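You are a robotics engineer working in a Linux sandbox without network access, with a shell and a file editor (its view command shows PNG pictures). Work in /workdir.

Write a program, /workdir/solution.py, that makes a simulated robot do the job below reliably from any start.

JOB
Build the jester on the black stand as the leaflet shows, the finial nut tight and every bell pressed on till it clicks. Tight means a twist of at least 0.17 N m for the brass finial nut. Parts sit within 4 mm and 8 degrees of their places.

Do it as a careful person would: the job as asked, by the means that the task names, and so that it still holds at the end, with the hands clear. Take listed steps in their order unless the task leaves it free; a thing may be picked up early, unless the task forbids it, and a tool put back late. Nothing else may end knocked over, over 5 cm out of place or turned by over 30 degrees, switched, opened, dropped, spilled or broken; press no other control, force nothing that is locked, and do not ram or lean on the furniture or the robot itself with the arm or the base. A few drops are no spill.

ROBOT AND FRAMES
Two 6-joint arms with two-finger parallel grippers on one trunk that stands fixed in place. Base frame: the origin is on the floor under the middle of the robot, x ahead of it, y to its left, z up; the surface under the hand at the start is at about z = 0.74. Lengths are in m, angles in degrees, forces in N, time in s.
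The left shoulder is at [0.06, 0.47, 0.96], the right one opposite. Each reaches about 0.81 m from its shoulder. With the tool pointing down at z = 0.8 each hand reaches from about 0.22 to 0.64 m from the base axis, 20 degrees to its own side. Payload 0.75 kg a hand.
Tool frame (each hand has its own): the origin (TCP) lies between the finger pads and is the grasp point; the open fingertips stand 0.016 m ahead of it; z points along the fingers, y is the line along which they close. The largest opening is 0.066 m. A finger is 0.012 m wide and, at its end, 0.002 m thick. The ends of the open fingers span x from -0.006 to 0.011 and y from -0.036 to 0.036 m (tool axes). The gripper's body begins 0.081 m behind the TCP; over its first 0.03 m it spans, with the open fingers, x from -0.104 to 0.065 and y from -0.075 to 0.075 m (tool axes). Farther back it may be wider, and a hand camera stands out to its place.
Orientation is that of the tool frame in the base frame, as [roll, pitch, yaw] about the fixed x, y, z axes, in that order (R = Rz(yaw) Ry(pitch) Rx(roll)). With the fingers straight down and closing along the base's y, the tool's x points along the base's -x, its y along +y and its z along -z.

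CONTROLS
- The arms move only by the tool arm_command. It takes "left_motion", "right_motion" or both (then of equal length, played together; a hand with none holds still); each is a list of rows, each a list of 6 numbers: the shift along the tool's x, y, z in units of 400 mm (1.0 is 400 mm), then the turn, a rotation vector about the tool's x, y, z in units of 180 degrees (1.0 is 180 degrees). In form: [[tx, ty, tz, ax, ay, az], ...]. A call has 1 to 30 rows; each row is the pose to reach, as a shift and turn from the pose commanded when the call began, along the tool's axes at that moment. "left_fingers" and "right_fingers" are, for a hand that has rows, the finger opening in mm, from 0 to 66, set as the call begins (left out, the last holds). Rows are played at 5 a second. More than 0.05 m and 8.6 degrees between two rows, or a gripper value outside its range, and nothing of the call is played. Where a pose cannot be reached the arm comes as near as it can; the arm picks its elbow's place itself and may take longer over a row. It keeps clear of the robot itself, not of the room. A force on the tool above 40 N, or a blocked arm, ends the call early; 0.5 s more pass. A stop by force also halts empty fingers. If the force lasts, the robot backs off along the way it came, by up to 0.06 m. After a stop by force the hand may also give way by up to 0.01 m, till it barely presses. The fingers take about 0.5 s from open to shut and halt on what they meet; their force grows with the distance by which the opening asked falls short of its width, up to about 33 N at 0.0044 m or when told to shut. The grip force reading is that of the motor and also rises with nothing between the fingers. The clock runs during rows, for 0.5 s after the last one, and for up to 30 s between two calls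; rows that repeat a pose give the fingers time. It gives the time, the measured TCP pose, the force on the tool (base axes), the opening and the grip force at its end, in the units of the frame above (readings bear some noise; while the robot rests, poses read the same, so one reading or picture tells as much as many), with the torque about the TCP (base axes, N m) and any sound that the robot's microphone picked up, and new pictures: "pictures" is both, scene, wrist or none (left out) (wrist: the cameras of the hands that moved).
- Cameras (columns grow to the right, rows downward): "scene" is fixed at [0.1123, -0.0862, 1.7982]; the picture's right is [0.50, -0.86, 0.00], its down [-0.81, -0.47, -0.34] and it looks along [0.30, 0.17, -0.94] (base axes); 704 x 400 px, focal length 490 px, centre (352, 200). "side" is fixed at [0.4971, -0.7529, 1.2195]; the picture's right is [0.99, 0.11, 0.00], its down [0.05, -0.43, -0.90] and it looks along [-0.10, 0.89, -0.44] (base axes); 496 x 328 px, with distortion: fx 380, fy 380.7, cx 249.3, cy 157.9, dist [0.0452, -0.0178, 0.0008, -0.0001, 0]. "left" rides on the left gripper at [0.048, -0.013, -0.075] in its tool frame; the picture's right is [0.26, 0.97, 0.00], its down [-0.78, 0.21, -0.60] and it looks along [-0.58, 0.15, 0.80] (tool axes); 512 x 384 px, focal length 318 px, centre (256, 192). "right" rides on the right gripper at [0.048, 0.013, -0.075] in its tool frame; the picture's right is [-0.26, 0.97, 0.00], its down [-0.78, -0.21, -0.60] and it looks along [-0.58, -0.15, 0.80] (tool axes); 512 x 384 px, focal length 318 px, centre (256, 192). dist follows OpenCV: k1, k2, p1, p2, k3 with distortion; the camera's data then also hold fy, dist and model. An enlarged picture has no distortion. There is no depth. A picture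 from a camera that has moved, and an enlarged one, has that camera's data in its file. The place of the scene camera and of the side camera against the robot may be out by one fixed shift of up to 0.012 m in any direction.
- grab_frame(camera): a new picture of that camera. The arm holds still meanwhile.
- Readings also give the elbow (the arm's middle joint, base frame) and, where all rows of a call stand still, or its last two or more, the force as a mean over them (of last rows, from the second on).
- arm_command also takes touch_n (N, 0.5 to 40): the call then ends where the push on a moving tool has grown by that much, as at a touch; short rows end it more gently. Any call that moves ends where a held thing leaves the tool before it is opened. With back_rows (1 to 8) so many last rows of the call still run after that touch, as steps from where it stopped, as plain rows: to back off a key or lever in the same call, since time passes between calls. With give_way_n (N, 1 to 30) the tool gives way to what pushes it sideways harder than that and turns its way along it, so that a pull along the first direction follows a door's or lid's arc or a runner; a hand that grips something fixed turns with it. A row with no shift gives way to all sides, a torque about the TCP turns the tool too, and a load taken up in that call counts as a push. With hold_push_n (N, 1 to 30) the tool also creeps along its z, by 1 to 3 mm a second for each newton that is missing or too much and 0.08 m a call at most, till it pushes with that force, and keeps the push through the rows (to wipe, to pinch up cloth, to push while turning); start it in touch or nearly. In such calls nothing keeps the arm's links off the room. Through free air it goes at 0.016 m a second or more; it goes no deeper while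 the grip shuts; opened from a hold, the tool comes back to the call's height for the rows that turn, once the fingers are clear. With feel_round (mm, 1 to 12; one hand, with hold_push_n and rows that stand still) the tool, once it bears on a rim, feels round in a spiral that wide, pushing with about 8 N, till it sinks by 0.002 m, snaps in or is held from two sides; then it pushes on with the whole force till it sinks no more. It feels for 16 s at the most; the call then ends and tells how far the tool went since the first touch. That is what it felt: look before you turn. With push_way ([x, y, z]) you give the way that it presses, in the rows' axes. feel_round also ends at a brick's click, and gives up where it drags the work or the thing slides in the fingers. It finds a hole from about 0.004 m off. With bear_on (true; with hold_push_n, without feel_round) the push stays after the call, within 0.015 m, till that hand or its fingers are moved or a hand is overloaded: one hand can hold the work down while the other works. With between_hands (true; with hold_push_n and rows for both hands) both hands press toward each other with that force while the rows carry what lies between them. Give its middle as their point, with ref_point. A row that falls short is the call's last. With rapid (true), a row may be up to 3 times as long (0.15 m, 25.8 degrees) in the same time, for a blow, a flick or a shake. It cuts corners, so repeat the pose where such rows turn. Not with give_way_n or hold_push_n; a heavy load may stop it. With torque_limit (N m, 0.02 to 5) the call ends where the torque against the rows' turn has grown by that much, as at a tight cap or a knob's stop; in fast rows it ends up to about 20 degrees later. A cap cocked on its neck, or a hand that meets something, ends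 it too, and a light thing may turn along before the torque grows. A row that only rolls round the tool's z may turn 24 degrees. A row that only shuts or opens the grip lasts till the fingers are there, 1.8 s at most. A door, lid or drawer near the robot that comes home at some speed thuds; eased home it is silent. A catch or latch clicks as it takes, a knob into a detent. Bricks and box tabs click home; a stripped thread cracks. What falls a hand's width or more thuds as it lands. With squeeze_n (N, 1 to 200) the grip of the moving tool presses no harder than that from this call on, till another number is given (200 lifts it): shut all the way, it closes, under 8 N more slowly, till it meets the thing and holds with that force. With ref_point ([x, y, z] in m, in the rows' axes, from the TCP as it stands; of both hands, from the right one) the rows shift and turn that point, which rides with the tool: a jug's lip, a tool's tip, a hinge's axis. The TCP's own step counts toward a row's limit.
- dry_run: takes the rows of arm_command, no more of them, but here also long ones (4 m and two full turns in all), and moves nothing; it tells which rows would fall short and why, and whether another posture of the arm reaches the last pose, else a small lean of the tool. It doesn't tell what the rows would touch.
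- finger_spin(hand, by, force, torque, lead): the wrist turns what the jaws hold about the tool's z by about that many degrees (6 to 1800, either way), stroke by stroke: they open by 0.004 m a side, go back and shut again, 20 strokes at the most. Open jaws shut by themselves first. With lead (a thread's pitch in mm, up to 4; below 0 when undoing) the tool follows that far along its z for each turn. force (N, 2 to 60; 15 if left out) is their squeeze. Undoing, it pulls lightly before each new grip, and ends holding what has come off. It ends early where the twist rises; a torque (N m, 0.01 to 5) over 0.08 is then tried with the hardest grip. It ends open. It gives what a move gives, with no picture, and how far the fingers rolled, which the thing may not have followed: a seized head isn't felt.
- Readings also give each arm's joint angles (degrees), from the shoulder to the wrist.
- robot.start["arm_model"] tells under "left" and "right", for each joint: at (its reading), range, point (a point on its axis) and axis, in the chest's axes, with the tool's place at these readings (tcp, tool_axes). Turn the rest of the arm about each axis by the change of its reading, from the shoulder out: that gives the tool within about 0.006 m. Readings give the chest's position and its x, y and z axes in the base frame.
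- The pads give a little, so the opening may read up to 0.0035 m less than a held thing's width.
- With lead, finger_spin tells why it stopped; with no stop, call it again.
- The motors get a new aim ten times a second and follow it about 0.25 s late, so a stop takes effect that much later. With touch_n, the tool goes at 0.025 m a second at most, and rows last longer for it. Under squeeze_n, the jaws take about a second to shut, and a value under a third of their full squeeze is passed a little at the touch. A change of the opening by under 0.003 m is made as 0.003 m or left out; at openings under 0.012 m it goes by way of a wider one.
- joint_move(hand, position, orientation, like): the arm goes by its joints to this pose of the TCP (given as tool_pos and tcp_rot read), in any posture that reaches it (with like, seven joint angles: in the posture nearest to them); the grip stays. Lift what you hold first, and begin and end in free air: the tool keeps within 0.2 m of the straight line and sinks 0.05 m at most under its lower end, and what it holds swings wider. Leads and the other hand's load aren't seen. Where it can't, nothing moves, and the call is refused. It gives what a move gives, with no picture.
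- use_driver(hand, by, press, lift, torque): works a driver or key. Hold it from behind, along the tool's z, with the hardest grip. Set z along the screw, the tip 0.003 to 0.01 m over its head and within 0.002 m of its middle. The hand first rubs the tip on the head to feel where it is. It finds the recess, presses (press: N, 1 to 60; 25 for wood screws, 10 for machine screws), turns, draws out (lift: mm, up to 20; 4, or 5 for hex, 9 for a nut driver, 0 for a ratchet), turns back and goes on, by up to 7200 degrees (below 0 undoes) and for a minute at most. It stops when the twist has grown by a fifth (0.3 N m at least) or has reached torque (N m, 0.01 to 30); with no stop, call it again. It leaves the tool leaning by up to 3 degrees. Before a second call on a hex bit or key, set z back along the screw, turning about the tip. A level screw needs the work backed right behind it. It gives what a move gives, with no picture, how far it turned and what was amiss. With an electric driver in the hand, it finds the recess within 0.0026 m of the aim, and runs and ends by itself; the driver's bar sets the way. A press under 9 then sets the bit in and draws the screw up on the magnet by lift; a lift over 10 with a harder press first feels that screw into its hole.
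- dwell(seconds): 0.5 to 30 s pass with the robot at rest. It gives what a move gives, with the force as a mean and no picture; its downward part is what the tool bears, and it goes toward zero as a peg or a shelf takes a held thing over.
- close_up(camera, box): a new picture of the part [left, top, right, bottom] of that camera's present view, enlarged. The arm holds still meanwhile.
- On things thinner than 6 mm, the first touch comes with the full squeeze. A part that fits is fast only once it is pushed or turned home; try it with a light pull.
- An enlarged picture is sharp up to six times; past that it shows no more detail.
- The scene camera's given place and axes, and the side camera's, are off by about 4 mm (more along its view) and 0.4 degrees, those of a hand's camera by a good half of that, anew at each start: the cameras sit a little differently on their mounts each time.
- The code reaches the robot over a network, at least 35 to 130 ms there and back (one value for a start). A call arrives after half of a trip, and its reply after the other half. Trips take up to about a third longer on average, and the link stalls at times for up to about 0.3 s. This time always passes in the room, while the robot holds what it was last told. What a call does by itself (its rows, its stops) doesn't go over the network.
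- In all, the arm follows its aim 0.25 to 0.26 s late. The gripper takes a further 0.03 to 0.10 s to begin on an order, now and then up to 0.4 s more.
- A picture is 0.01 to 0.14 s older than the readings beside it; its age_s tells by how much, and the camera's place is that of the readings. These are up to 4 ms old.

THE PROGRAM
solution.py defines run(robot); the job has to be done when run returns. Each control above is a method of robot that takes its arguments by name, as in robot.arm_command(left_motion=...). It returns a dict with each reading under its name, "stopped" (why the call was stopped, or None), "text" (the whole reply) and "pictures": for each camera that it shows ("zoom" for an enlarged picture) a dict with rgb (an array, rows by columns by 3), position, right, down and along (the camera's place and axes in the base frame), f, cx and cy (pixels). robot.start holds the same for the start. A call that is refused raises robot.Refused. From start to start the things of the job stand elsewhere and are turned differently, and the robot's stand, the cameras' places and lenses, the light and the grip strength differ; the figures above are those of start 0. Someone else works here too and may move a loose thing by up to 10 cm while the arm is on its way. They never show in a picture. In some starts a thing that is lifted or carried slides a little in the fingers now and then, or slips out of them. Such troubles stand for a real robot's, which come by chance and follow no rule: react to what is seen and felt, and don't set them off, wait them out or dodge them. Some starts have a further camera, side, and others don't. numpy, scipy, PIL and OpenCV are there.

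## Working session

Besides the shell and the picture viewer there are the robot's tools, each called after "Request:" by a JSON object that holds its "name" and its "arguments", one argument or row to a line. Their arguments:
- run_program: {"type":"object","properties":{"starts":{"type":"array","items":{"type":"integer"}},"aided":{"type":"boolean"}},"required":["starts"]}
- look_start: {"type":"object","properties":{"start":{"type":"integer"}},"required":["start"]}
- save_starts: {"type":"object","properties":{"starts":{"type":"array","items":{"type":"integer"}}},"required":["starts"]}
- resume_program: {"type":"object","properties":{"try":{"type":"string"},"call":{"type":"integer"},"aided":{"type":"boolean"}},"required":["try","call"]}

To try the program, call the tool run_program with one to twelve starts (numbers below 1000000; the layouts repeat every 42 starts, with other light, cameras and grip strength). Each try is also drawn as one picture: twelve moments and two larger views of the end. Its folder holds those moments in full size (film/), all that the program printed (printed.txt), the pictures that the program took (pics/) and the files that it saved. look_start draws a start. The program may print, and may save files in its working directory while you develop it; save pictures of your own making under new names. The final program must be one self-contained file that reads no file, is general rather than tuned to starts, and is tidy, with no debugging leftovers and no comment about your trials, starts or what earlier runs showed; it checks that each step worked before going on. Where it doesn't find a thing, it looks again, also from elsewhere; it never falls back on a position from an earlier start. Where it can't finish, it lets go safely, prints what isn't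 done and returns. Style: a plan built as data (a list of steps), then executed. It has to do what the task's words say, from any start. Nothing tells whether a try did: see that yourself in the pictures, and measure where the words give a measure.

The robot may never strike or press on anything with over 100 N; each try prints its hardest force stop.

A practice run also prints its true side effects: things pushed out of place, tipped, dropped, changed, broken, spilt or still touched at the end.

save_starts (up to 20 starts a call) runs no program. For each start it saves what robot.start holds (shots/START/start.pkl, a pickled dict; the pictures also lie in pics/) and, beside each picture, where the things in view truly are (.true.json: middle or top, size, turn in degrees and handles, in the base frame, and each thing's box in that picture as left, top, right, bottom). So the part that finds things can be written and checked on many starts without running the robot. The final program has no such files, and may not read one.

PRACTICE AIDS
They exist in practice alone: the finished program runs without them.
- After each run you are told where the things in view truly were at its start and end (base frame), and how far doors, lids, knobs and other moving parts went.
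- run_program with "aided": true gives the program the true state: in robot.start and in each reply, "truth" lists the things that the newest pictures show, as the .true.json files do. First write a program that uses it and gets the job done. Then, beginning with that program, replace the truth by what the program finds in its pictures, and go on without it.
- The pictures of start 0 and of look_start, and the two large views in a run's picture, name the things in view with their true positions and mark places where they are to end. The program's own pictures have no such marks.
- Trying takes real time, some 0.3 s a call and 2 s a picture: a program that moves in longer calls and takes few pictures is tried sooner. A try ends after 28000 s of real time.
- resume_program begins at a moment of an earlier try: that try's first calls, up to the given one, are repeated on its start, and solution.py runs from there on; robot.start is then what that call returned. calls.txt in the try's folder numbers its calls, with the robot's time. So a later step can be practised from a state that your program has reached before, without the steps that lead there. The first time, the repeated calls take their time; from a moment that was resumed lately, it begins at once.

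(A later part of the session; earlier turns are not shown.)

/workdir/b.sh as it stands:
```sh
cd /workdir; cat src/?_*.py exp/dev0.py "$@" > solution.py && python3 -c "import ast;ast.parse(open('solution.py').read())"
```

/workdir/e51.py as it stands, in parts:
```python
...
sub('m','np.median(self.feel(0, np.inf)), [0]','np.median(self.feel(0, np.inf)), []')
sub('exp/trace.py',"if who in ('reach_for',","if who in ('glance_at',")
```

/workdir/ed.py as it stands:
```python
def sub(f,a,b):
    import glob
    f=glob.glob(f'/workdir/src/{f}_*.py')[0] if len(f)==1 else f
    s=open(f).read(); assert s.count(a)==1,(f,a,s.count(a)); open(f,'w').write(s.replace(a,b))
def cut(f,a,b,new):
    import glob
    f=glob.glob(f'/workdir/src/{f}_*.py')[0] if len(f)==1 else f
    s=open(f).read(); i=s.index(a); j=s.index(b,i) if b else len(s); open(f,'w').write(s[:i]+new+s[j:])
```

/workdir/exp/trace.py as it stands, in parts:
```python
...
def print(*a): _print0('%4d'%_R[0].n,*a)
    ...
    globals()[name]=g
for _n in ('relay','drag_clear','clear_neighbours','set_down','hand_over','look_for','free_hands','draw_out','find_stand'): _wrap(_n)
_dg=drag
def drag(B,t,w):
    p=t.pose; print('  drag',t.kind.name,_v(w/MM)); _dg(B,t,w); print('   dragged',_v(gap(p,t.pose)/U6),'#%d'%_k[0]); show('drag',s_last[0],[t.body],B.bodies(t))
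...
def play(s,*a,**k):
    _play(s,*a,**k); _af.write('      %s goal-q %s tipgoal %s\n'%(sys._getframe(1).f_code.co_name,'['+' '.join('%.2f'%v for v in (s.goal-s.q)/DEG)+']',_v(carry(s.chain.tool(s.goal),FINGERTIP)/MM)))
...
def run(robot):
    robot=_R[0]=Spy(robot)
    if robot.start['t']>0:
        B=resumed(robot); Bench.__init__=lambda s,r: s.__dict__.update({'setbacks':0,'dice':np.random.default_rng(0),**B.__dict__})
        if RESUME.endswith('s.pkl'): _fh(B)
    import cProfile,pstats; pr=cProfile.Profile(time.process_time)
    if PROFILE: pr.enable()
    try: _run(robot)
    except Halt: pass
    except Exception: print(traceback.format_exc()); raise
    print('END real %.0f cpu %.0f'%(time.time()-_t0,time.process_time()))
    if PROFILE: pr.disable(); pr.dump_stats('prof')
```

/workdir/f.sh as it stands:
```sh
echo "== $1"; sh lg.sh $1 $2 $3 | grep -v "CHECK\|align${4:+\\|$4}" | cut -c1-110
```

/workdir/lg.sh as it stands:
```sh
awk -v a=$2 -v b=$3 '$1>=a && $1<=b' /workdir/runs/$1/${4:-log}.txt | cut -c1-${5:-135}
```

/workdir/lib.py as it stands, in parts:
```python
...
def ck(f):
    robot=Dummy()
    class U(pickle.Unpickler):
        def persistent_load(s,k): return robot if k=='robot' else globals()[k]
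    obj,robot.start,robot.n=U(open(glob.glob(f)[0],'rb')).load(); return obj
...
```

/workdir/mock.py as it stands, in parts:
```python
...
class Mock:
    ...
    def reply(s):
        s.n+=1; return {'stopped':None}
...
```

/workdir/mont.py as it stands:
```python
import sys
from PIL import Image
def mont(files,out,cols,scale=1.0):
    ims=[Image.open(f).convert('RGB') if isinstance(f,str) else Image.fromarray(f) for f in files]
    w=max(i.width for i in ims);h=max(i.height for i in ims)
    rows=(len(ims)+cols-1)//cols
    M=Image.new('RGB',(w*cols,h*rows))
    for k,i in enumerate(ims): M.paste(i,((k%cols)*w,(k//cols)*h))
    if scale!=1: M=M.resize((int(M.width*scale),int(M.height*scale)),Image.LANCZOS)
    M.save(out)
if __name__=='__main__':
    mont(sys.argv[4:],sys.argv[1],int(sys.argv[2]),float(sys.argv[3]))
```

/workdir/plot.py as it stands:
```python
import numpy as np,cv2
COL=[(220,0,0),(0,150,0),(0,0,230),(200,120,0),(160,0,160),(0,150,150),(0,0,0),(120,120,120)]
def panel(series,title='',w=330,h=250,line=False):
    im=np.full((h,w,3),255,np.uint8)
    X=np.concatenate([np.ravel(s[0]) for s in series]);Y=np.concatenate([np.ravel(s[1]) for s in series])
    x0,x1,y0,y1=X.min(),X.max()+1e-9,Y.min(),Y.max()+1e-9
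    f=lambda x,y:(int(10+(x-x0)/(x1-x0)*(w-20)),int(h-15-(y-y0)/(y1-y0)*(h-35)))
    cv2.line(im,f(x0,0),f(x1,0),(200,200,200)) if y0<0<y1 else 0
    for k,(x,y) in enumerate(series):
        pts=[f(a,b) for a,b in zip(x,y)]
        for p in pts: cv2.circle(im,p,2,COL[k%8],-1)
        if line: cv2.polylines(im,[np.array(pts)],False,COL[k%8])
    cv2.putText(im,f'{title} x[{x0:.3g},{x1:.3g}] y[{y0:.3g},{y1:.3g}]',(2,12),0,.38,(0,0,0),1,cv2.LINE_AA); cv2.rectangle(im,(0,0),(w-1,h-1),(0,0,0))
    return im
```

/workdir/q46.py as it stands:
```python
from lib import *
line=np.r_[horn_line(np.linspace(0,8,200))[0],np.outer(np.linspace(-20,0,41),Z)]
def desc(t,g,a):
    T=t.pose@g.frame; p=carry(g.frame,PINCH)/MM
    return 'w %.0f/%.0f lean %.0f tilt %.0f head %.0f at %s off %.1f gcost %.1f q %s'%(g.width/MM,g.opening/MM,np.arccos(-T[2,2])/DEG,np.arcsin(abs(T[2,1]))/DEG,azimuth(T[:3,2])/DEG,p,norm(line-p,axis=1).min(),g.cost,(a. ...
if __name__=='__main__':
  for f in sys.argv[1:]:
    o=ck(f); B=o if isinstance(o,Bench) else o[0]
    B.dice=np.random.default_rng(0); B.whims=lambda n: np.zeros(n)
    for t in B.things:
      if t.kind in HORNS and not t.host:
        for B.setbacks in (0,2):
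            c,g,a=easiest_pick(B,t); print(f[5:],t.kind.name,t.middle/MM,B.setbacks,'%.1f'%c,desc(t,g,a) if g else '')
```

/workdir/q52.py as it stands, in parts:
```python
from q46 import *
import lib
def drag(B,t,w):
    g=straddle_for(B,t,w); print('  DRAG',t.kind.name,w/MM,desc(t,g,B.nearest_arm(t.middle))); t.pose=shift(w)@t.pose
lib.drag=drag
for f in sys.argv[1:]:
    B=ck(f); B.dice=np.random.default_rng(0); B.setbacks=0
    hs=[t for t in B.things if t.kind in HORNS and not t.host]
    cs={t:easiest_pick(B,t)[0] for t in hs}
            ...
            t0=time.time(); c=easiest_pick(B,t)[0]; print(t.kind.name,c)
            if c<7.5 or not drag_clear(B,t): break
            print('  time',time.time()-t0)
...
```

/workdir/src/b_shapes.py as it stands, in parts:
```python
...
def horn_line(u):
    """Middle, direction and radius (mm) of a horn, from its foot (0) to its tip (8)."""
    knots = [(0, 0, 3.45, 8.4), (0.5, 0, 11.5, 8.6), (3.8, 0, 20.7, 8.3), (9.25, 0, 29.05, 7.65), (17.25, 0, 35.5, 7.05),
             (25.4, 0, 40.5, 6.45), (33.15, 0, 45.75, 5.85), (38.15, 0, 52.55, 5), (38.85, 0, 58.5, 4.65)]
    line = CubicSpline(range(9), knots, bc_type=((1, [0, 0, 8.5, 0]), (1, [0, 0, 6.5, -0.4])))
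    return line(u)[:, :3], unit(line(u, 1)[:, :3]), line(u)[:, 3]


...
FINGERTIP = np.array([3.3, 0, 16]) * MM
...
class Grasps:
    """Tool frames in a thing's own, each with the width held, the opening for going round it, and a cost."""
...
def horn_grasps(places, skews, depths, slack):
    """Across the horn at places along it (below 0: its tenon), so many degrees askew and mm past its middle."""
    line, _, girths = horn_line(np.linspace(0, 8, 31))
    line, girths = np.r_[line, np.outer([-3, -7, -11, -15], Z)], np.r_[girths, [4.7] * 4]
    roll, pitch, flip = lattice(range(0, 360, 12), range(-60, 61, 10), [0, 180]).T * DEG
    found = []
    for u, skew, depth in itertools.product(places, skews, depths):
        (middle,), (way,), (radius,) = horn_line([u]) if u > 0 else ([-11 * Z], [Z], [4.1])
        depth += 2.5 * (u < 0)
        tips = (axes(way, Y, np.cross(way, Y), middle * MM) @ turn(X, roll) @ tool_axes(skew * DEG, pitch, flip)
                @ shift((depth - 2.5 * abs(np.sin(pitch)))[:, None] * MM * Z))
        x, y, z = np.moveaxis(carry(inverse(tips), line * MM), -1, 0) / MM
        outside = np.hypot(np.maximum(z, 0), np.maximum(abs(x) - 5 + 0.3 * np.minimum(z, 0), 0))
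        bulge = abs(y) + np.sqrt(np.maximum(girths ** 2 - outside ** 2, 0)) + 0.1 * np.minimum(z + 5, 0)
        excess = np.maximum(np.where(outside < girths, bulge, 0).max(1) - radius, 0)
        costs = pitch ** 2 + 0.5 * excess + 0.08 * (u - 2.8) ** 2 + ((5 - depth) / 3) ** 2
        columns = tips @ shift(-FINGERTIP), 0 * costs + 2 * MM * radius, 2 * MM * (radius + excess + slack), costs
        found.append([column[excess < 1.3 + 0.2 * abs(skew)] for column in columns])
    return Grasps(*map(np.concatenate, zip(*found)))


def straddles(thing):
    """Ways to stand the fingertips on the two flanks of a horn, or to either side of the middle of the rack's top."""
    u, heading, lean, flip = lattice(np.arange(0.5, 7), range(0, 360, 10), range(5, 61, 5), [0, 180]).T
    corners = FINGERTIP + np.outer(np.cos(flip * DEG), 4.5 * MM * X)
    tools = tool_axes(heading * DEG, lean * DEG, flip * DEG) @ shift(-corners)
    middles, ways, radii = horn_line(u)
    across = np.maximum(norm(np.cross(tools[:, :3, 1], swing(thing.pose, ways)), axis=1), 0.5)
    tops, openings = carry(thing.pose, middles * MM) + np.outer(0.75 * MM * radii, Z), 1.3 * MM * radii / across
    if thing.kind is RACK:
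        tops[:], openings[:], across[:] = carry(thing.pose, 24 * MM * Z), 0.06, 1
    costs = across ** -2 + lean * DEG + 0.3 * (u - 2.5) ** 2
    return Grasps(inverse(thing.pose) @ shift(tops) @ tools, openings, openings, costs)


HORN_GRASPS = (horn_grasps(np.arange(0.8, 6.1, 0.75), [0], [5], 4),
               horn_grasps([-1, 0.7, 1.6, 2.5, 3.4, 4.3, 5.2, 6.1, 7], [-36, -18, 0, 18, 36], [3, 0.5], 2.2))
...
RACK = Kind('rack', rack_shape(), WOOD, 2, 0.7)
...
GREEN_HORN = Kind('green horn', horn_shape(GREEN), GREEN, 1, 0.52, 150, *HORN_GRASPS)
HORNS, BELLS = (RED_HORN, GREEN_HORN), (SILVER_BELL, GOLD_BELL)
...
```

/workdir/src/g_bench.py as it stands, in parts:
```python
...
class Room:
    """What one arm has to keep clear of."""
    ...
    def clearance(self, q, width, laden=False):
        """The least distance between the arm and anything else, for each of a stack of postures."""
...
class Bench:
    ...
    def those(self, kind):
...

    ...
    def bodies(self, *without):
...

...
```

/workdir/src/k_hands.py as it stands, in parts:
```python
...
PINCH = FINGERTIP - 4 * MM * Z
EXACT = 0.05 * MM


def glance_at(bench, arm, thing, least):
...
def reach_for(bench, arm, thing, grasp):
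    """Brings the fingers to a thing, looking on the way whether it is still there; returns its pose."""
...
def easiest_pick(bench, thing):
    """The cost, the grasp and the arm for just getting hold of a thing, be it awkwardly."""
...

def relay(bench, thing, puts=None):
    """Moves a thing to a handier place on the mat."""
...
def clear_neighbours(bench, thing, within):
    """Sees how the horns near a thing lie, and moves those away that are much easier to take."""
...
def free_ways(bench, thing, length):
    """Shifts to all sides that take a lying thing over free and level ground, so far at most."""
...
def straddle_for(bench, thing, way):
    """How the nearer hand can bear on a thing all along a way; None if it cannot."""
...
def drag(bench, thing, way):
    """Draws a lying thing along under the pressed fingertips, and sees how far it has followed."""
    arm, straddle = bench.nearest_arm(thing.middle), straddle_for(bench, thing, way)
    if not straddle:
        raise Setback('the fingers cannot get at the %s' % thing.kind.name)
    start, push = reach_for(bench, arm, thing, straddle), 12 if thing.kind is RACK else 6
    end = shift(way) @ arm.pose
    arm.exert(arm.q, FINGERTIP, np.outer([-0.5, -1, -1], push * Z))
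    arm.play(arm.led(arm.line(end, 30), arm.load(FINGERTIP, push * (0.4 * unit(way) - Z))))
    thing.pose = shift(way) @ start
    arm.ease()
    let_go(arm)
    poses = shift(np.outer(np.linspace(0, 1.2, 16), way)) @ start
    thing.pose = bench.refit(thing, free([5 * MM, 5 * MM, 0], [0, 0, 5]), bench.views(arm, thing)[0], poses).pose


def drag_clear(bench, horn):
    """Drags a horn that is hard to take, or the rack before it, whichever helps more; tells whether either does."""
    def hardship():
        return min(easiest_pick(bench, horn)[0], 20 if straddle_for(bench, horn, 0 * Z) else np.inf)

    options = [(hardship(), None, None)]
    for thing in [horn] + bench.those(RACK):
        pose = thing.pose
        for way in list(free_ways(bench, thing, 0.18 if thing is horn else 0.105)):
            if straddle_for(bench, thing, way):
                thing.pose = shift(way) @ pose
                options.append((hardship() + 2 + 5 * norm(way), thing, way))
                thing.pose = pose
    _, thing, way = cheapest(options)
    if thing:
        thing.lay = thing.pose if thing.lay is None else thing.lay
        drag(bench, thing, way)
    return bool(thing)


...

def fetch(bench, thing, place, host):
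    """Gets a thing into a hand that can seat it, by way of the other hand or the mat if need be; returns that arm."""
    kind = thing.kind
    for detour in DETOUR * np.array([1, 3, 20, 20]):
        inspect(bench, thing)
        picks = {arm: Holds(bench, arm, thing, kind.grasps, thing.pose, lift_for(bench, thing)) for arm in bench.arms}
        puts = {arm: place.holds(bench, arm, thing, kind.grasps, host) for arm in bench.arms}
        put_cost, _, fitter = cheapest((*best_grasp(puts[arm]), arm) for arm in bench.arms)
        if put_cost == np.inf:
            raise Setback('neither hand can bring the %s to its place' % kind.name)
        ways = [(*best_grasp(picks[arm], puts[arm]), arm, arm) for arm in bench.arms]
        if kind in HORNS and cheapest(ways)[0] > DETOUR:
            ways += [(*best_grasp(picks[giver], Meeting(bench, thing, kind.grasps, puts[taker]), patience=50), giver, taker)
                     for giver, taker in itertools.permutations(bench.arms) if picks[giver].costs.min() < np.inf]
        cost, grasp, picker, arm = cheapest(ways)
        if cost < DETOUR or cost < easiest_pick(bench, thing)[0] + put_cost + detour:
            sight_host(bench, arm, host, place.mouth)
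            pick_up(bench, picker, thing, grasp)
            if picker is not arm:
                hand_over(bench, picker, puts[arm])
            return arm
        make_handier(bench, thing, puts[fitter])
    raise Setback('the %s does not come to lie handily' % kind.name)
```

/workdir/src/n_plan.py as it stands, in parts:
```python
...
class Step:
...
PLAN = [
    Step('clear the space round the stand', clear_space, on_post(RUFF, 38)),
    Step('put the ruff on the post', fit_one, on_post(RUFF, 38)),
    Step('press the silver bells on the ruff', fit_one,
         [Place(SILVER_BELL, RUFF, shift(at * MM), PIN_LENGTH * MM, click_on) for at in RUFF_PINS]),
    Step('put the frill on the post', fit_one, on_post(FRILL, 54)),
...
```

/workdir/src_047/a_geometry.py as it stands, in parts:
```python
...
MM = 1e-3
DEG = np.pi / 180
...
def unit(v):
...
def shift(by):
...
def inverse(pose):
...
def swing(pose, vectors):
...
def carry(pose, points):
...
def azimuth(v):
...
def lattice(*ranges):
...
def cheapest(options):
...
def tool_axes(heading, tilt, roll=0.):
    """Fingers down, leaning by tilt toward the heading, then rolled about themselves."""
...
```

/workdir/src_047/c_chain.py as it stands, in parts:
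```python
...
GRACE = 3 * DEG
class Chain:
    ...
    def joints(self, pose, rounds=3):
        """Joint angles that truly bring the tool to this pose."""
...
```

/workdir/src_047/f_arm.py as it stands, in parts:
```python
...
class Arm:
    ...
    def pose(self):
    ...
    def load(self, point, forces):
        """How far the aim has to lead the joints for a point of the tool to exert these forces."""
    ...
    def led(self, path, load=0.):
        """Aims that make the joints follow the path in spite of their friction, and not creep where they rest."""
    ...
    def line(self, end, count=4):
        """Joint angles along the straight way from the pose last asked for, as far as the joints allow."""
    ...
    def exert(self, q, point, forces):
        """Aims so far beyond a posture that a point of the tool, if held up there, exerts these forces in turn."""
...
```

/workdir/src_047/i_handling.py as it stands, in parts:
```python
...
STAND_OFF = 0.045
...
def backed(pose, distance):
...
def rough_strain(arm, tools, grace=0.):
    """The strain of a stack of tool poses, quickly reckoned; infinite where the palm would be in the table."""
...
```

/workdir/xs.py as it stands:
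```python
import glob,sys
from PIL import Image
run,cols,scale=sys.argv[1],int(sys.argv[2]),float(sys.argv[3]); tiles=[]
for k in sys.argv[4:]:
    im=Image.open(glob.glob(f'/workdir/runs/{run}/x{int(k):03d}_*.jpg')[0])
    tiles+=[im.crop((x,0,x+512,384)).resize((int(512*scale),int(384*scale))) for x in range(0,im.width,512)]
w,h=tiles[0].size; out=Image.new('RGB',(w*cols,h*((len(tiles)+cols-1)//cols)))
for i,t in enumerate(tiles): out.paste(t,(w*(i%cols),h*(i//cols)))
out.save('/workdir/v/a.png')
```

```bash
cd /workdir && cat > q54.py <<'E'
from q46 import *
for f in ['runs/047_start170/ck_1362.pkl','runs/046_start128/ck_1474s.pkl']:
    B=ck(f); B.dice=np.random.default_rng(0); B.setbacks=0
    for t in list(B.things):
        if t.kind is GREEN_HORN and not t.host: B.things.remove(t)
    t=[t for t in B.things if t.kind in HORNS and not t.host][0]; R=B.those(RACK)[0]; P=R.pose; a=B.arms[1]; print(a.chain.shoulder)
    B.things.remove(R)
    S=straddles(t); s=rough_strain(a,t.pose@S.frame,GRACE); print(np.isfinite(s).sum()); room=Room(B,a,B.bodies(t))
    for k in np.argsort(s+S.cost)[:10]:
        if s[k]<np.inf:
            g=S[k]; print('%.1f'%s[k],desc(t,g,a),room.clearance(a.chain.joints(t.pose@g.frame),g.opening)/MM, a.chain.joints(backed(t.pose@g.frame,STAND_OFF))/DEG)
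E
python3 q54.py
```

```text
[ 0.06 -0.47  0.96]
28
2.0 w 15/15 lean 55 tilt 0 head 40 at [ 0.99 12.35 15.39] off 12.4 gcost 3.1 q [ 30.  68.  49.  43.  12. -43.] 9.660048190191509 [ 29.37  56.34  67.15  78.34   8.78 -79.87]
1.8 w 12/12 lean 50 tilt 0 head 40 at [-0.99 12.34  7.33] off 12.4 gcost 3.3 q [ 30.  67.  46.  26.  18. -27.] 15.993088625845582 [ 29.01  55.73  64.44  40.09  13.12 -41.98]
1.6 w 13/13 lean 50 tilt 0 head 30 at [-0.97 12.35  7.34] off 12.4 gcost 3.5 q [32. 67. 47. -7. 16. 12.] 16.903930034110054 [ 32.61  55.24  65.46 -11.81   9.34  17.79]
2.3 w 15/15 lean 50 tilt 0 head 40 at [ 0.79 12.37 15.88] off 12.4 gcost 3.0 q [ 30.  69.  42.  22.  20. -23.] 16.787106417894268 [ 29.65  57.04  61.73  35.09  13.9  -36.5 ]
2.0 w 12/12 lean 55 tilt 0 head 40 at [-0.8  12.32  6.84] off 12.4 gcost 3.4 q [ 29.  66.  52.  51.  11. -52.] 9.77689326833542 [ 28.7   55.18  69.62  86.48   9.15 -88.49]
2.8 w 13/13 lean 60 tilt 0 head 50 at [ 0.98 12.27 14.85] off 12.3 gcost 2.7 q [ 27.  70.  48.  78.  20. -85.] 0.41909206508928054 [  25.1    58.61   66.64   97.67   21.46 -106.8 ]
2.3 w 11/11 lean 55 tilt 0 head 50 at [-0.91 12.31  6.81] off 12.3 gcost 3.2 q [ 27.  68.  47.  60.  22. -67.] 9.776887439791329 [ 24.98  57.3   65.09  76.59  20.8  -86.17]
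2.5 w 12/12 lean 50 tilt 0 head 40 at [-0.99 12.34  7.33] off 12.4 gcost 3.3 q [ 30.  67.  48.  29.  17. 150.] 1.1481047040510264 [ 28.92  55.5   66.04  44.35  12.15 133.61]
2.1 w 18/18 lean 50 tilt 0 head 30 at [ 0.82 12.38 15.89] off 12.4 gcost 3.8 q [33. 69. 43. -7. 18. 13.] 16.78713430090461 [ 33.21  56.61  62.64 -12.58  10.88  18.88]
2.6 w 11/11 lean 60 tilt 0 head 50 at [-0.8  12.24  6.3 ] off 12.3 gcost 3.3 q [ 26.  68.  51.  83.  21. -91.] 0.5359000655846858 [  24.39   57.55   68.93  100.05   22.21 -109.82]
[ 0.06 -0.47  0.96]
0
```

```bash
cd /workdir && python3 - <<'E'
from ed import *
sub('b','lattice(np.arange(0.5, 7), range(0, 360, 10)','lattice(np.arange(-0.5, 7), range(0, 360, 10)')
sub('b','from its foot (0) to its tip (8)."""','from its foot (0) to its tip (8); below 0, of its tenon."""')
sub('b','''    return line(u)[:, :3], unit(line(u, 1)[:, :3]), line(u)[:, 3]
''','''    sections = np.where(np.less(u, 0)[:, None], [0, 0, -11, 4.1], line(u))
    return sections[:, :3], unit(line(np.maximum(u, 0), 1)[:, :3]), sections[:, 3]
''')
sub('b','horn_line([u]) if u > 0 else ([-11 * Z], [Z], [4.1])','horn_line([u])')
sub('b',' (below 0: its tenon)','')
E
(python3 q52.py runs/047_start170/ck_1362.pkl 'runs/046_start128/ck_1386s.pkl' > o1.txt 2>&1 & python3 q52.py runs/046_start128/ck_1474s.pkl > o2.txt 2>&1; wait); cat o1.txt o2.txt; cat exp/o.py
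```

```text
runs/047_start170/ck_1362.pkl green horn [ 707.85 -183.42  750.9 ] flat -1.00 3.6523741661537565
runs/047_start170/ck_1362.pkl red horn [688.07 -63.14 747.61] flat 1.00 inf
red horn inf
  DRAG red horn [  -1.57 -179.99    0.  ] w 6/6 lean 40 tilt 0 head 30 at [ -1.25   8.96 -10.24] off 9.0 gcost 4.8 q [31. 68. 41. -1. 31.  7.]
  time 47.19249081611633
red horn 3.755368192496941
runs/046_start128/ck_1386s.pkl green horn [ 689.73 -188.66  750.13] flat -1.00 4.0511105465242006
runs/046_start128/ck_1386s.pkl red horn [684.54 -71.67 754.52] flat 0.83 inf
red horn inf
  DRAG rack [-27.91 -11.     0.  ] w 60/60 lean 20 tilt 0 head 30 at [ 2.45  1.47 29.3 ] off 5.7 gcost 1.3 q [30. 47. 72.  0. 41.  4.]
  time 25.15561819076538
red horn inf
runs/046_start128/ck_1474s.pkl green horn [ 689.73 -188.66  750.13] flat -1.00 4.048216996216361
runs/046_start128/ck_1474s.pkl red horn [688.86 -72.04 747.31] flat 1.00 inf
red horn inf
MAXSET=14
```

```bash
cd /workdir && python3 - <<'E'
from ed import *
cut('k','def drag_clear','def fetch(','''def best_drag(bench, horn, things):
    """The cost of taking a horn after dragging some of these things in turn, the first to be dragged, and its way."""
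    if not things:
        return easiest_pick(bench, horn)[0], None, None
    thing, pose, options = things[0], things[0].pose, [best_drag(bench, horn, things[1:])]
    for way in list(free_ways(bench, thing, 0.18 if thing is horn else 0.105)):
        if cheapest(options)[0] > HARD and straddle_for(bench, thing, way):
            thing.pose = shift(way) @ pose
            options.append((best_drag(bench, horn, things[1:])[0] + 1 + 5 * norm(way), thing, way))
            thing.pose = pose
    return cheapest(options)


def make_handier(bench, thing, puts):
    """Moves an awkwardly lying thing, or else what is in the way of taking it."""
    clear_neighbours(bench, thing, 0.015)
    if thing.kind in HORNS and easiest_pick(bench, thing)[0] > HARD + bench.setbacks:
        clear_neighbours(bench, thing, 0.09)
        _, dragged, way = best_drag(bench, thing, bench.those(RACK) + [thing])
        if dragged:
            return drag(bench, dragged, way)
    relay(bench, thing, puts)


''')
sub('k','EXACT = 0.05 * MM\n','EXACT = 0.05 * MM\nHARD = 7.5\n')
sub('k','''    end = shift(way) @ arm.pose
''','''    end, thing.lay = shift(way) @ arm.pose, start if thing.lay is None else thing.lay
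''')
sub('exp/trace.py',"'relay','drag_clear',","'relay','make_handier',")
sub('q52.py','if c<7.5 or not drag_clear(B,t): break','''if c<7.5: break
            c,d,w=best_drag(B,t,B.those(RACK)+[t]); print(c)
            if not d: break
            drag(B,d,w)''')
E
(python3 q52.py runs/047_start170/ck_1362.pkl 'runs/046_start128/ck_1386s.pkl' > o1.txt 2>&1 & python3 q52.py runs/046_start128/ck_1474s.pkl runs/047_start64/ck_0770.pkl > o2.txt 2>&1; wait); cat o1.txt o2.txt; python3 q54.py | tail -11
```

```text
runs/047_start170/ck_1362.pkl green horn [ 707.85 -183.42  750.9 ] flat -1.00 3.6523741661537565
runs/047_start170/ck_1362.pkl red horn [688.07 -63.14 747.61] flat 1.00 inf
red horn inf
5.65536819249694
  DRAG red horn [  -1.57 -179.99    0.  ] w 6/6 lean 40 tilt 0 head 30 at [ -1.25   8.96 -10.24] off 9.0 gcost 4.8 q [31. 68. 41. -1. 31.  7.]
  time 5.093418598175049
red horn 3.755368192496941
runs/046_start128/ck_1386s.pkl green horn [ 689.73 -188.66  750.13] flat -1.00 4.0511105465242006
runs/046_start128/ck_1386s.pkl red horn [684.54 -71.67 754.52] flat 0.83 inf
red horn inf
5.867845351552264
  DRAG rack [-52.1   53.95   0.  ] w 60/60 lean 20 tilt 0 head 30 at [ 2.45  1.47 29.3 ] off 5.7 gcost 1.3 q [30. 47. 72.  0. 41.  4.]
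  time 24.749913454055786
red horn inf
4.492845351552264
  DRAG red horn [  -3.14 -179.97    0.  ] w 8/8 lean 55 tilt 0 head 40 at [  4.63   7.12 -14.22] off 8.5 gcost 5.9 q [ 27.  69.  45.  44.  16. -47.]
  time 2.764911651611328
red horn 2.5928453515522643
runs/046_start128/ck_1474s.pkl green horn [ 689.73 -188.66  750.13] flat -1.00 4.048216996216361
runs/046_start128/ck_1474s.pkl red horn [688.86 -72.04 747.31] flat 1.00 inf
red horn inf
inf
runs/047_start64/ck_0770.pkl red horn [ 691.07 -138.99  747.88] flat 0.01 2.3481849100895733
runs/047_start64/ck_0770.pkl green horn [ 662.03 -219.28  756.04] flat 1.00 4.1388081420219756
runs/047_start64/ck_0770.pkl red horn [645.35 -66.72 756.2 ] flat 1.00 7.843913052585818
runs/047_start64/ck_0770.pkl green horn [637.26  30.59 756.04] flat 1.00 inf
red horn 7.843913052585818
4.508760516363743
  DRAG red horn [   5.23 -149.91    0.  ] w 12/12 lean 40 tilt 0 head 40 at [-1.05 12.29  8.2 ] off 12.3 gcost 3.1 q [ 32.  64.  47.   9.  31. -17.]
  time 19.811817169189453
red horn 2.7587605163637434
green horn inf
3.990092437491154
  DRAG green horn [ -6.28 179.89   0.  ] w 18/18 lean 50 tilt 0 head -50 at [20.9  11.05 37.47] off 11.1 gcost 6.1 q [-32.  68.  43. -37.  23.  44.]
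  time 6.985084772109985
green horn 2.0900924374911543
1.8 w 12/12 lean 50 tilt 0 head 40 at [-0.99 12.34  7.33] off 12.4 gcost 3.3 q [ 30.  67.  46.  26.  18. -27.] 15.993088625845582 [ 29.01  55.73  64.44  40.09  13.12 -41.98]
1.6 w 13/13 lean 50 tilt 0 head 30 at [-0.97 12.35  7.34] off 12.4 gcost 3.5 q [32. 67. 47. -7. 16. 12.] 16.903930034110054 [ 32.61  55.24  65.46 -11.81   9.34  17.79]
2.3 w 15/15 lean 50 tilt 0 head 40 at [ 0.79 12.37 15.88] off 12.4 gcost 3.0 q [ 30.  69.  42.  22.  20. -23.] 16.787106417894268 [ 29.65  57.04  61.73  35.09  13.9  -36.5 ]
2.0 w 12/12 lean 55 tilt 0 head 40 at [-0.8  12.32  6.84] off 12.4 gcost 3.4 q [ 29.  66.  52.  51.  11. -52.] 9.77689326833542 [ 28.7   55.18  69.62  86.48   9.15 -88.49]
2.8 w 13/13 lean 60 tilt 0 head 50 at [ 0.98 12.27 14.85] off 12.3 gcost 2.7 q [ 27.  70.  48.  78.  20. -85.] 0.41909206508928054 [  25.1    58.61   66.64   97.67   21.46 -106.8 ]
2.3 w 11/11 lean 55 tilt 0 head 50 at [-0.91 12.31  6.81] off 12.3 gcost 3.2 q [ 27.  68.  47.  60.  22. -67.] 9.776887439791329 [ 24.98  57.3   65.09  76.59  20.8  -86.17]
2.5 w 12/12 lean 50 tilt 0 head 40 at [-0.99 12.34  7.33] off 12.4 gcost 3.3 q [ 30.  67.  48.  29.  17. 150.] 1.1481047040510264 [ 28.92  55.5   66.04  44.35  12.15 133.61]
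2.1 w 18/18 lean 50 tilt 0 head 30 at [ 0.82 12.38 15.89] off 12.4 gcost 3.8 q [33. 69. 43. -7. 18. 13.] 16.78713430090461 [ 33.21  56.61  62.64 -12.58  10.88  18.88]
2.6 w 11/11 lean 60 tilt 0 head 50 at [-0.8  12.24  6.3 ] off 12.3 gcost 3.3 q [ 26.  68.  51.  83.  21. -91.] 0.5359000655846858 [  24.39   57.55   68.93  100.05   22.21 -109.82]
[ 0.06 -0.47  0.96]
0
```

```bash
cd /workdir && cat > exp/o.py <<'E'
MAXSET=8
def _force(B,place,rack):
    if rack.lay is None:
        ws=[w for w in free_ways(B,rack,.105) if w[0]<0 and straddle_for(B,rack,w)]
        drag(B,rack,max(ws,key=norm))
PLAN[-2]=Step('force',_force,PLAN[-1].places)
E
python3 - <<'E'
from lib import *
B=ck('runs/047_start64/ck_1457s.pkl'); print([a.reply['t'] for a in B.arms]); open('runs/047_start64/ck_1457s.pkl.t','w').write(str(max(a.reply['t'] for a in B.arms)))
E
sh b.sh exp/trace.py exp/o.py
```

```text
[2586.0, 2566.3]
```

Request:
{"name": "resume_program", "arguments": {
  "try": "047_start170",
  "call": 1362
}}

```text
start 170: the program ran to its end; ended at 3856 s after 595 calls; force stops 0; side effects: none; picture: runs/048_start170/film.png
truly, at the start (base frame, m): black jester stand middle [0.52, 0.079, 0.827], turned -45.0 degrees; purple ruff middle [0.555, 0.302, 0.757], turned 171.0 degrees; yellow frill middle [0.484, 0.481, 0.755], turned -55.0 degrees; masked jester head middle [0.422, 0.353, 0.777], turned -178.0 degrees; harlequin crown middle [0.431, 0.215, 0.76], turned -70.0 degrees; red horn middle [0.668, -0.056, 0.754], turned 141.0 degrees; green horn middle [0.694, -0.179, 0.751], turned 82.0 degrees; red horn middle [0.66, -0.105, 0.756], turned 42.0 degrees; green horn middle [0.565, -0.415, 0.747], turned -121.0 degrees; brass finial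 nut middle [0.337, 0.491, 0.757], turned 28.0 degrees; silver bell middle [0.361, 0.051, 0.76], turned 48.0 degrees; gold bell middle [0.462, -0.298, 0.759], turned 2.0 degrees; silver bell middle [0.405, -0.1, 0.76], turned 52.0 degrees; gold bell middle [0.404, -0.282, 0.759], turned 112.0 degrees; silver bell middle [0.47, -0.054, 0.76], turned 141.0 degrees; gold bell middle [0.365, -0.254, 0.759], turned -80.0 degrees
truly, at the end (base frame, m): black jester stand middle [0.513, 0.081, 0.827], turned -49.0 degrees; purple ruff middle [0.513, 0.08, 0.795], turned -139.0 degrees; yellow frill middle [0.513, 0.08, 0.809], turned -141.0 degrees; masked jester head middle [0.513, 0.08, 0.844], turned -142.0 degrees; harlequin crown middle [0.513, 0.08, 0.883], turned -51.0 degrees; red horn middle [0.481, 0.055, 0.917], turned -142.0 degrees; green horn middle [0.488, 0.112, 0.917], turned 129.0 degrees; red horn middle [0.545, 0.106, 0.917], turned 39.0 degrees; green horn middle [0.539, 0.048, 0.917], turned -51.0 degrees; brass finial nut middle [0.513, 0.081, 0.907], turned 178.0 degrees; silver bell middle [0.51, 0.024, 0.802], turned 12.0 degrees; gold bell middle [0.462, -0.298, 0.759], turned 2.0 degrees; silver bell middle [0.57, 0.077, 0.802], turned 17.0 degrees; gold bell middle [0.404, -0.282, 0.759], turned 112.0 degrees; silver bell middle [0.456, 0.084, 0.802], turned 100.0 degrees; gold bell middle [0.364, -0.254, 0.759], turned -80.0 degrees
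```

```bash
cd /workdir; sh f.sh 048_start170 1300 2400 | cut -c1-150 | grep  "FIT\|inspect\|take \|relay\|clear_n\|Setback\|drag\|shut\|Done\|Not done\|END\|>>"
```

```text
1372    inspect head 0.54 [527.6 76.2 843.9] moved 1.1 tilt 1 #0
1372   relay
1372 Setback: neither hand can get hold of the head
1386    inspect head 0.55 [527.8 75.8 843.7] moved 0.5 tilt 1 #1
1386   relay
1386 Setback: neither hand can get hold of the head
1400    inspect head 0.51 [527.8 76.3 843.8] moved 0.5 tilt 1 #2
1400   relay
1400 Setback: neither hand can get hold of the head
1412    inspect head 0.52 [527.8 76.0 843.4] moved 0.5 tilt 1 #3
1412   relay
1412 Setback: neither hand can get hold of the head
1416 Done: clear the space round the stand
1416 Done: put the ruff on the post
1416 Done: press the silver bells on the ruff
1416 Done: put the frill on the post
1416 Done: put the head on the post
1416 Done: put the crown on the post
1416 Done: set the nut on the thread
1416 Done: screw the nut tight
1424 Done: see which way the face looks
1424 FIT red horn t 2759 real 2107
1434    inspect red horn 0.64 [688.3 -62.8 747.6] moved 0.4 tilt 90 #6
1434   clear_neighbours
1434   clear_neighbours
1442    inspect green horn 0.58 [706.3 -185.2 750.9] moved 2.4 tilt 87 #7
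1442   relay
1442   take right green horn cost 1.1 w 17/22 lean 33 tilt 21 [2.0 -1.9 18.2]
1456    shut w 16.7 [0.7 0.0 0.3]
1476    inspect red horn 0.66 [688.2 -62.9 747.5] moved 0.1 tilt 90 #12
1476   drag red horn [-1.6 -180.0 0.0]
1503    dragged [0.9 -1.1 0.1 -0.1 0.1 1.7] #15
1511    inspect red horn 0.65 [688.8 -63.5 747.4] moved 0.8 tilt 90 #17
1511   clear_neighbours
1511   clear_neighbours
1511   drag red horn [-1.6 -180.0 0.0]
1538    dragged [6.2 -3.3 0.0 -0.0 0.2 7.0] #20
1546    inspect red horn 0.64 [691.8 -67.6 747.3] moved 0.4 tilt 90 #22
1546   clear_neighbours
1546   clear_neighbours
1546   drag rack [-52.6 53.5 0.0]
1571    dragged [-3.7 3.2 -0.1 -0.1 -0.3 0.2] #25
1579    inspect red horn 0.62 [692.0 -67.6 747.4] moved 0.3 tilt 90 #26
1579   clear_neighbours
1579   clear_neighbours
1579   drag rack [-60.0 0.5 0.0]
1604    dragged [-38.6 -8.3 -0.0 0.2 -0.2 -13.4] #29
1604 Setback: the red horn does not come to lie handily
1608 FIT red horn t 3171 real 2440
1617    inspect red horn 0.63 [692.0 -67.6 747.5] moved 0.1 tilt 90 #30
1617   clear_neighbours
1617   relay
1617   take right red horn cost 3.3 w 8/16 lean 50 tilt 1 [0.5 1.9 -13.1]
1632    shut w 7.4 [1.0 -0.0 -0.0]
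1652    inspect red horn 0.64 [414.3 -179.9 756.2] moved 3.3 tilt 90 #34
1662   take right red horn cost 0.6 w 17/27 lean 9 tilt 1 [2.1 -0.6 16.6]
1678    shut w 16.6 [-0.6 0.0 0.1]
1684   take left red horn cost 0.5 w 13/22 lean 72 tilt 72 [22.1 0.2 38.0]
1697    shut w 13.0 [0.9 -0.0 0.6]
1743 FIT green horn t 3449 real 2671
1753    inspect green horn 0.64 [410.9 -71.9 756.1] moved 2.0 tilt 90 #51
1763   take right green horn cost 0.5 w 16/26 lean 13 tilt 2 [5.2 0.6 23.3]
1776    shut w 16.3 [0.3 0.0 -0.3]
1782   take left green horn cost 0.9 w 13/22 lean 44 tilt 40 [21.9 0.2 38.9]
1795    shut w 12.4 [-0.2 0.0 -0.9]
1843 Done: stand the horns in the crown
1843 Done: force
1843   drag rack [42.5 5.5 0.0]
1871    dragged [3.1 1.0 0.0 -0.2 0.3 -0.2] #70
1871 Setback: the rack is not back in its place
1875   drag rack [39.4 4.4 -0.0]
1901    dragged [10.1 3.0 -0.0 -0.1 -0.1 -0.7] #73
1901 Setback: the rack is not back in its place
1905   drag rack [29.3 1.4 -0.0]
1928    dragged [0.8 0.3 0.1 0.1 0.2 -0.0] #76
1928 Setback: the rack is not back in its place
1932   drag rack [28.6 1.1 -0.1]
1957    dragged [0.6 1.1 -0.0 0.1 -0.1 0.0] #79
1957 Setback: the rack is not back in its place
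1957 END real 2957 cpu 175
```

```bash
cd /workdir && python3 - <<'E'
from ed import *
cut('b','def straddles','HORN_GRASPS = (','''def straddles(thing):
    """Ways to wedge the fingertips on the two flanks of a horn, or to set them in the middle sockets of the rack."""
    u, heading, lean, flip = lattice(np.arange(0.5, 7), range(0, 360, 10), range(20, 61, 5), [0, 180]).T
    corners = FINGERTIP + np.outer(np.cos(flip * DEG), 4.5 * MM * X)
    tools = tool_axes(azimuth(thing.pose[:3, 0]) + heading * DEG, lean * DEG, flip * DEG) @ shift(-corners)
    middles, ways, radii = horn_line(u)
    across = np.maximum(norm(np.cross(tools[:, :3, 1], swing(thing.pose, ways)), axis=1), 0.5)
    tops, openings = carry(thing.pose, middles * MM) + np.outer(0.65 * MM * radii, Z), 1.5 * MM * radii / across
    if thing.kind is RACK:
        tops[:], openings[:], across[:] = carry(thing.pose, 24 * MM * Z), 54 * MM, np.where(heading % 180, 0.5, 1)
    costs = across ** -2 + lean * DEG + 0.3 * (u - 2.5) ** 2
    return Grasps(inverse(thing.pose) @ shift(tops) @ tools, openings, openings, costs)[across > 0.55]


''')
sub('exp/trace.py',"        if RESUME.endswith('s.pkl'): _fh(B)\n","        if RESUME.endswith('s.pkl'): _fh(B)\n        if any(t.host for t in B.things): PLAN.pop(0)\n        if any(t.host and t.kind in HORNS for t in B.things): del PLAN[:8]\n")
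E
grep "^14[89][0-9] r\|^15[56][0-9] r" runs/048_start170/arms.txt | cut -c1-130 | head -40
(python3 q52.py runs/047_start170/ck_1362.pkl > o1.txt 2>&1 & python3 q52.py  runs/047_start64/ck_0770.pkl > o2.txt 2>&1; wait); cat o1.txt o2.txt; sh b.sh exp/trace.py exp/o.py
```

```text
1480 r q [31.41 56.06 58.55 -2.01 25.66 7.44] tip [664.8 -117.0 784.8] F [-4.6 -2.5 2.3] w 6.2
1483 r q [31.53 59.31 54.09 -2.30 26.86 8.00] tip [672.0 -111.7 774.4] F [-13.0 -8.4 2.1] w 6.2
1484 r q [31.41 62.19 49.65 -1.54 28.53 6.83] tip [678.7 -108.0 767.1] F [-14.7 -8.8 2.8] w 6.2
1485 r q [31.53 61.90 49.76 -1.96 28.71 7.45] tip [678.2 -107.5 769.4] F [-11.7 -7.0 2.7] w 6.2
1486 r q [31.63 61.90 49.97 -2.23 28.01 7.73] tip [678.7 -106.3 769.6] F [-14.0 -7.9 4.0] w 6.2
1487 r q [31.60 62.05 49.54 -2.18 28.29 7.66] tip [679.5 -106.1 770.2] F [-15.5 -8.9 2.1] w 6.2
1489 r q [31.42 67.81 40.66 -1.16 31.46 6.59] tip [690.8 -100.1 755.5] F [-15.6 -9.5 4.0] w 6.2
1490 r q [31.42 68.45 39.69 -1.23 32.30 6.69] tip [690.6 -100.4 752.6] F [-12.8 -8.4 8.2] w 6.2
1491 r q [14.31 51.60 75.23 35.60 18.56 -41.51] tip [684.2 -277.4 750.0] F [14.3 5.0 -2.4] w 6.4
1492 r q [14.14 51.58 75.05 35.42 19.15 -41.17] tip [684.0 -278.3 750.4] F [-7.3 -1.1 0.7] w 6.2
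1493 r q [13.95 51.54 75.04 35.73 19.04 -41.47] tip [685.3 -280.1 751.2] F [-1.8 -0.3 -0.1] w 16.2
1494 r q [12.98 43.09 84.52 38.69 18.83 -45.45] tip [660.7 -294.3 785.1] F [10.1 2.3 -4.9] w 16.2
1495 r q [21.98 45.19 61.79 -0.53 52.85 51.86] tip [643.1 -243.9 838.0] F [-11.7 -5.3 0.2] w 16.2
1496 r q [22.01 45.13 61.91 -0.48 52.93 51.78] tip [642.2 -243.8 837.8] F [-1.6 -0.2 -1.1] w 65.5
1497 r q [21.98 45.14 61.75 -0.45 53.23 51.76] tip [642.1 -244.1 838.4] F [-7.6 -3.8 -2.2] w 65.5
1552 r q [30.60 41.47 75.40 -0.48 42.27 5.40] tip [578.0 -177.7 806.8] F [-3.3 -3.4 2.4] w 60.0
1553 r q [30.54 43.03 74.68 -0.29 41.84 5.03] tip [579.4 -177.1 795.7] F [-7.6 -4.1 1.8] w 60.0
1554 r q [30.56 43.38 74.30 -0.48 41.99 5.01] tip [580.2 -176.9 794.2] F [-10.0 -6.2 1.2] w 60.0
1555 r q [30.60 43.37 74.54 -0.04 41.51 4.89] tip [579.6 -175.5 793.4] F [-7.7 -4.4 1.3] w 60.0
1556 r q [30.53 43.37 74.53 0.08 41.72 4.65] tip [579.2 -176.2 793.2] F [-6.4 -2.8 2.0] w 60.0
1558 r q [30.50 46.36 72.66 -0.26 40.32 5.16] tip [585.9 -173.5 775.2] F [-10.0 -6.7 3.2] w 60.0
1559 r q [30.51 46.32 72.86 -0.41 39.95 5.47] tip [586.2 -173.6 774.8] F [9.1 6.0 17.1] w 59.9
1560 r q [38.77 43.88 77.42 -4.95 39.31 15.67] tip [530.3 -122.4 774.7] F [10.6 3.0 7.7] w 60.6
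1561 r q [38.79 43.88 77.43 -5.05 39.33 15.68] tip [530.3 -122.5 774.7] F [-1.5 1.1 0.8] w 59.8
1562 r q [38.79 43.90 77.38 -5.26 39.39 15.93] tip [530.6 -122.8 774.7] F [0.3 -0.2 -0.6] w 65.9
1563 r q [39.11 37.11 81.29 -5.43 42.03 16.28] tip [518.4 -130.0 816.7] F [8.8 7.2 -3.5] w 65.9
1564 r q [53.05 31.80 72.60 -19.95 71.55 41.23] tip [438.2 -104.1 905.2] F [0.0 -1.1 -4.6] w 65.9
1565 r q [53.03 31.63 72.59 -19.92 71.57 41.17] tip [438.4 -104.0 906.7] F [1.1 0.4 -4.3] w 65.9
1568 r q [18.84 39.79 60.48 30.03 84.77 -7.47] tip [527.5 -206.4 911.9] F [-13.0 -4.1 -1.3] w 65.9
1569 r q [18.85 39.97 60.17 30.04 84.78 -7.45] tip [528.4 -205.9 911.8] F [-14.0 -3.5 -1.5] w 65.9
runs/047_start170/ck_1362.pkl green horn [ 707.85 -183.42  750.9 ] flat -1.00 3.6523741661537565
runs/047_start170/ck_1362.pkl red horn [688.07 -63.14 747.61] flat 1.00 inf
red horn inf
7.03036819249694
  DRAG rack [-52.57  53.49   0.  ] w 54/54 lean 20 tilt 0 head -0 at [-2.86 -0.   29.3 ] off 9.9 gcost 1.3 q [ 34.  49.  68. -15.  47.  47.]
  time 12.679869413375854
red horn inf
5.65536819249694
  DRAG red horn [  -1.57 -179.99    0.  ] w 15/15 lean 45 tilt 0 head 32 at [-1.16 11.47  7.8 ] off 11.5 gcost 3.4 q [32. 70. 39.  0. 26.  5.]
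  time 2.0930075645446777
red horn 3.755368192496941
runs/047_start64/ck_0770.pkl red horn [ 691.07 -138.99  747.88] flat 0.01 2.3481849100895733
runs/047_start64/ck_0770.pkl green horn [ 662.03 -219.28  756.04] flat 1.00 4.1388081420219756
runs/047_start64/ck_0770.pkl red horn [645.35 -66.72 756.2 ] flat 1.00 7.843913052585818
runs/047_start64/ck_0770.pkl green horn [637.26  30.59 756.04] flat 1.00 inf
red horn 7.843913052585818
4.508760516363743
  DRAG red horn [   5.23 -149.91    0.  ] w 14/14 lean 40 tilt 0 head 41 at [-0.98 11.44  8.22] off 11.5 gcost 3.1 q [ 32.  64.  46.  10.  31. -20.]
  time 21.17803454399109
red horn 2.7587605163637434
green horn inf
6.763930111346462
  DRAG rack [-31.52 -84.3    0.  ] w 54/54 lean 20 tilt 0 head 2 at [-2.86  0.   29.3 ] off 9.9 gcost 1.3 q [ 38.  55.  56. -16.  54.  42.]
  time 40.0958411693573
green horn 5.313930111346462
```

```bash
cd /workdir && python3 - <<'E'
from ed import *
cut('k','    start, push = reach_for','    thing.pose = shift(way) @ start','''    start = reach_for(bench, arm, thing, straddle)
    arm.exert(arm.q, FINGERTIP, np.outer([5, 10, 10], -Z))
    thing.lay = start if thing.lay is None else thing.lay
    arm.play(arm.led(arm.line(shift(way) @ arm.pose, 30), arm.load(FINGERTIP, 5 * unit(way) - 10 * Z)))
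''')
E
sh b.sh exp/trace.py exp/o.py
```

```text
(no output)
```

Request:
{"name": "resume_program", "arguments": {
  "try": "047_start170",
  "call": 1362
}}

```text
start 170: the program ran to its end; ended at 5286 s after 1242 calls; force stops 0; side effects: none; picture: runs/049_start170/film.png
truly, at the start (base frame, m): black jester stand middle [0.52, 0.079, 0.827], turned -45.0 degrees; purple ruff middle [0.555, 0.302, 0.757], turned 171.0 degrees; yellow frill middle [0.484, 0.481, 0.755], turned -55.0 degrees; masked jester head middle [0.422, 0.353, 0.777], turned -178.0 degrees; harlequin crown middle [0.431, 0.215, 0.76], turned -70.0 degrees; red horn middle [0.668, -0.056, 0.754], turned 141.0 degrees; green horn middle [0.694, -0.179, 0.751], turned 82.0 degrees; red horn middle [0.66, -0.105, 0.756], turned 42.0 degrees; green horn middle [0.565, -0.415, 0.747], turned -121.0 degrees; brass finial nut middle [0.337, 0.491, 0.757], turned 28.0 degrees; silver bell middle [0.361, 0.051, 0.76], turned 48.0 degrees; gold bell middle [0.462, -0.298, 0.759], turned 2.0 degrees; silver bell middle [0.405, -0.1, 0.76], turned 52.0 degrees; gold bell middle [0.404, -0.282, 0.759], turned 112.0 degrees; silver bell middle [0.47, -0.054, 0.76], turned 141.0 degrees; gold bell middle [0.365, -0.254, 0.759], turned -80.0 degrees
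truly, at the end (base frame, m): black jester stand middle [0.514, 0.08, 0.827], turned -49.0 degrees; purple ruff middle [0.514, 0.08, 0.795], turned -139.0 degrees; yellow frill middle [0.513, 0.08, 0.809], turned -140.0 degrees; masked jester head middle [0.513, 0.08, 0.844], turned -141.0 degrees; harlequin crown middle [0.513, 0.08, 0.883], turned -51.0 degrees; red horn middle [0.482, 0.055, 0.917], turned -141.0 degrees; green horn middle [0.396, -0.068, 0.757], turned 171.0 degrees; red horn middle [0.545, 0.106, 0.917], turned 39.0 degrees; green horn middle [0.539, 0.048, 0.917], turned -51.0 degrees; brass finial nut middle [0.514, 0.08, 0.907], turned 178.0 degrees; silver bell middle [0.51, 0.023, 0.802], turned 12.0 degrees; gold bell middle [0.462, -0.298, 0.759], turned 2.0 degrees; silver bell middle [0.571, 0.077, 0.802], turned 17.0 degrees; gold bell middle [0.404, -0.282, 0.759], turned 112.0 degrees; silver bell middle [0.457, 0.084, 0.802], turned 101.0 degrees; gold bell middle [0.364, -0.254, 0.759], turned -80.0 degrees
```

```bash
cd /workdir; d=$(ls runs | tail -1); sh f.sh $d 1300 2400 | cut -c1-150 | grep  "==\|FIT\|inspect\|take \|relay\|Setback\|drag\|shut\|Done\|Not done\|END\|>>"
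```

```text
== 049_start170
1362 FIT red horn t 2610 real 0
1372    inspect red horn 0.64 [688.2 -62.9 747.8] moved 0.3 tilt 90 #1
1380    inspect green horn 0.59 [706.3 -185.2 751.0] moved 2.4 tilt 88 #2
1380   relay
1380   take right green horn cost 1.1 w 17/22 lean 33 tilt 22 [2.0 -1.9 18.2]
1394    shut w 16.7 [-0.6 0.0 0.3]
1413    inspect red horn 0.64 [688.2 -62.8 747.4] moved 0.4 tilt 90 #7
1413   drag rack [-52.6 53.5 0.0]
1438    dragged [-72.2 66.0 -0.0 -0.1 -0.4 0.0] #10
1446    inspect red horn 0.64 [688.5 -62.9 747.4] moved 0.3 tilt 90 #11
1446   drag red horn [-1.6 -180.0 0.0]
1473    dragged [13.2 3.6 0.1 -0.1 0.2 -12.6] #14
1481    inspect red horn 0.66 [708.5 -58.5 747.3] moved 0.6 tilt 90 #15
1481   relay
1481   take right red horn cost 3.3 w 8/16 lean 47 tilt 13 [0.1 2.0 -13.1]
1492    shut w 7.1 [0.7 -0.0 0.4]
1513    inspect red horn 0.66 [461.0 198.3 756.2] moved 2.5 tilt 90 #19
1526   take left red horn cost 0.6 w 17/27 lean 2 tilt 2 [2.1 -1.0 16.5]
1541    shut w 16.8 [-0.9 0.0 0.8]
1548   take right red horn cost 1.6 w 12/21 lean 70 tilt 67 [34.1 -0.1 46.0]
1562    shut w 10.0 [-0.5 0.0 0.7]
1613 FIT green horn t 3135 real 395
1637    inspect green horn 0.04 [411.9 -71.6 757.7] moved 0.0 tilt 90 #39
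1637 Setback: the green horn is not where it was
1641 FIT green horn t 3177 real 424
1767 Setback: no green horn is in sight
1771 FIT green horn t 3458 real 568
1886 Setback: no green horn is in sight
1890 FIT green horn t 3720 real 701
2005 Setback: no green horn is in sight
2009 FIT green horn t 3981 real 837
2124 Setback: no green horn is in sight
2128 FIT green horn t 4243 real 973
2244 Setback: no green horn is in sight
2248 FIT green horn t 4505 real 1115
2364 Setback: no green horn is in sight
2368 FIT green horn t 4768 real 1247
```

```bash
cd /workdir && sh f.sh 049_start170 1430 1770 | cut -c1-150 | grep "follow_rack\|inspect"; python3 xs.py 049_start170 1 0.9 10 39
```

```text
1446    inspect red horn 0.64 [688.5 -62.9 747.4] moved 0.3 tilt 90 #11
1481    inspect red horn 0.66 [708.5 -58.5 747.3] moved 0.6 tilt 90 #15
1513    inspect red horn 0.66 [461.0 198.3 756.2] moved 2.5 tilt 90 #19
1621    follow_rack rack 0.07 [-5.6 0.3 0.0 -0.0 -0.0 3.9] #36
1629    follow_rack rack 0.07 [-4.1 0.8 0.0 -0.0 -0.0 3.4] #37
1637    follow_rack rack 0.07 [-7.3 -0.7 0.0 0.0 -0.0 -0.0] #38
1637    inspect green horn 0.04 [411.9 -71.6 757.7] moved 0.0 tilt 90 #39
```

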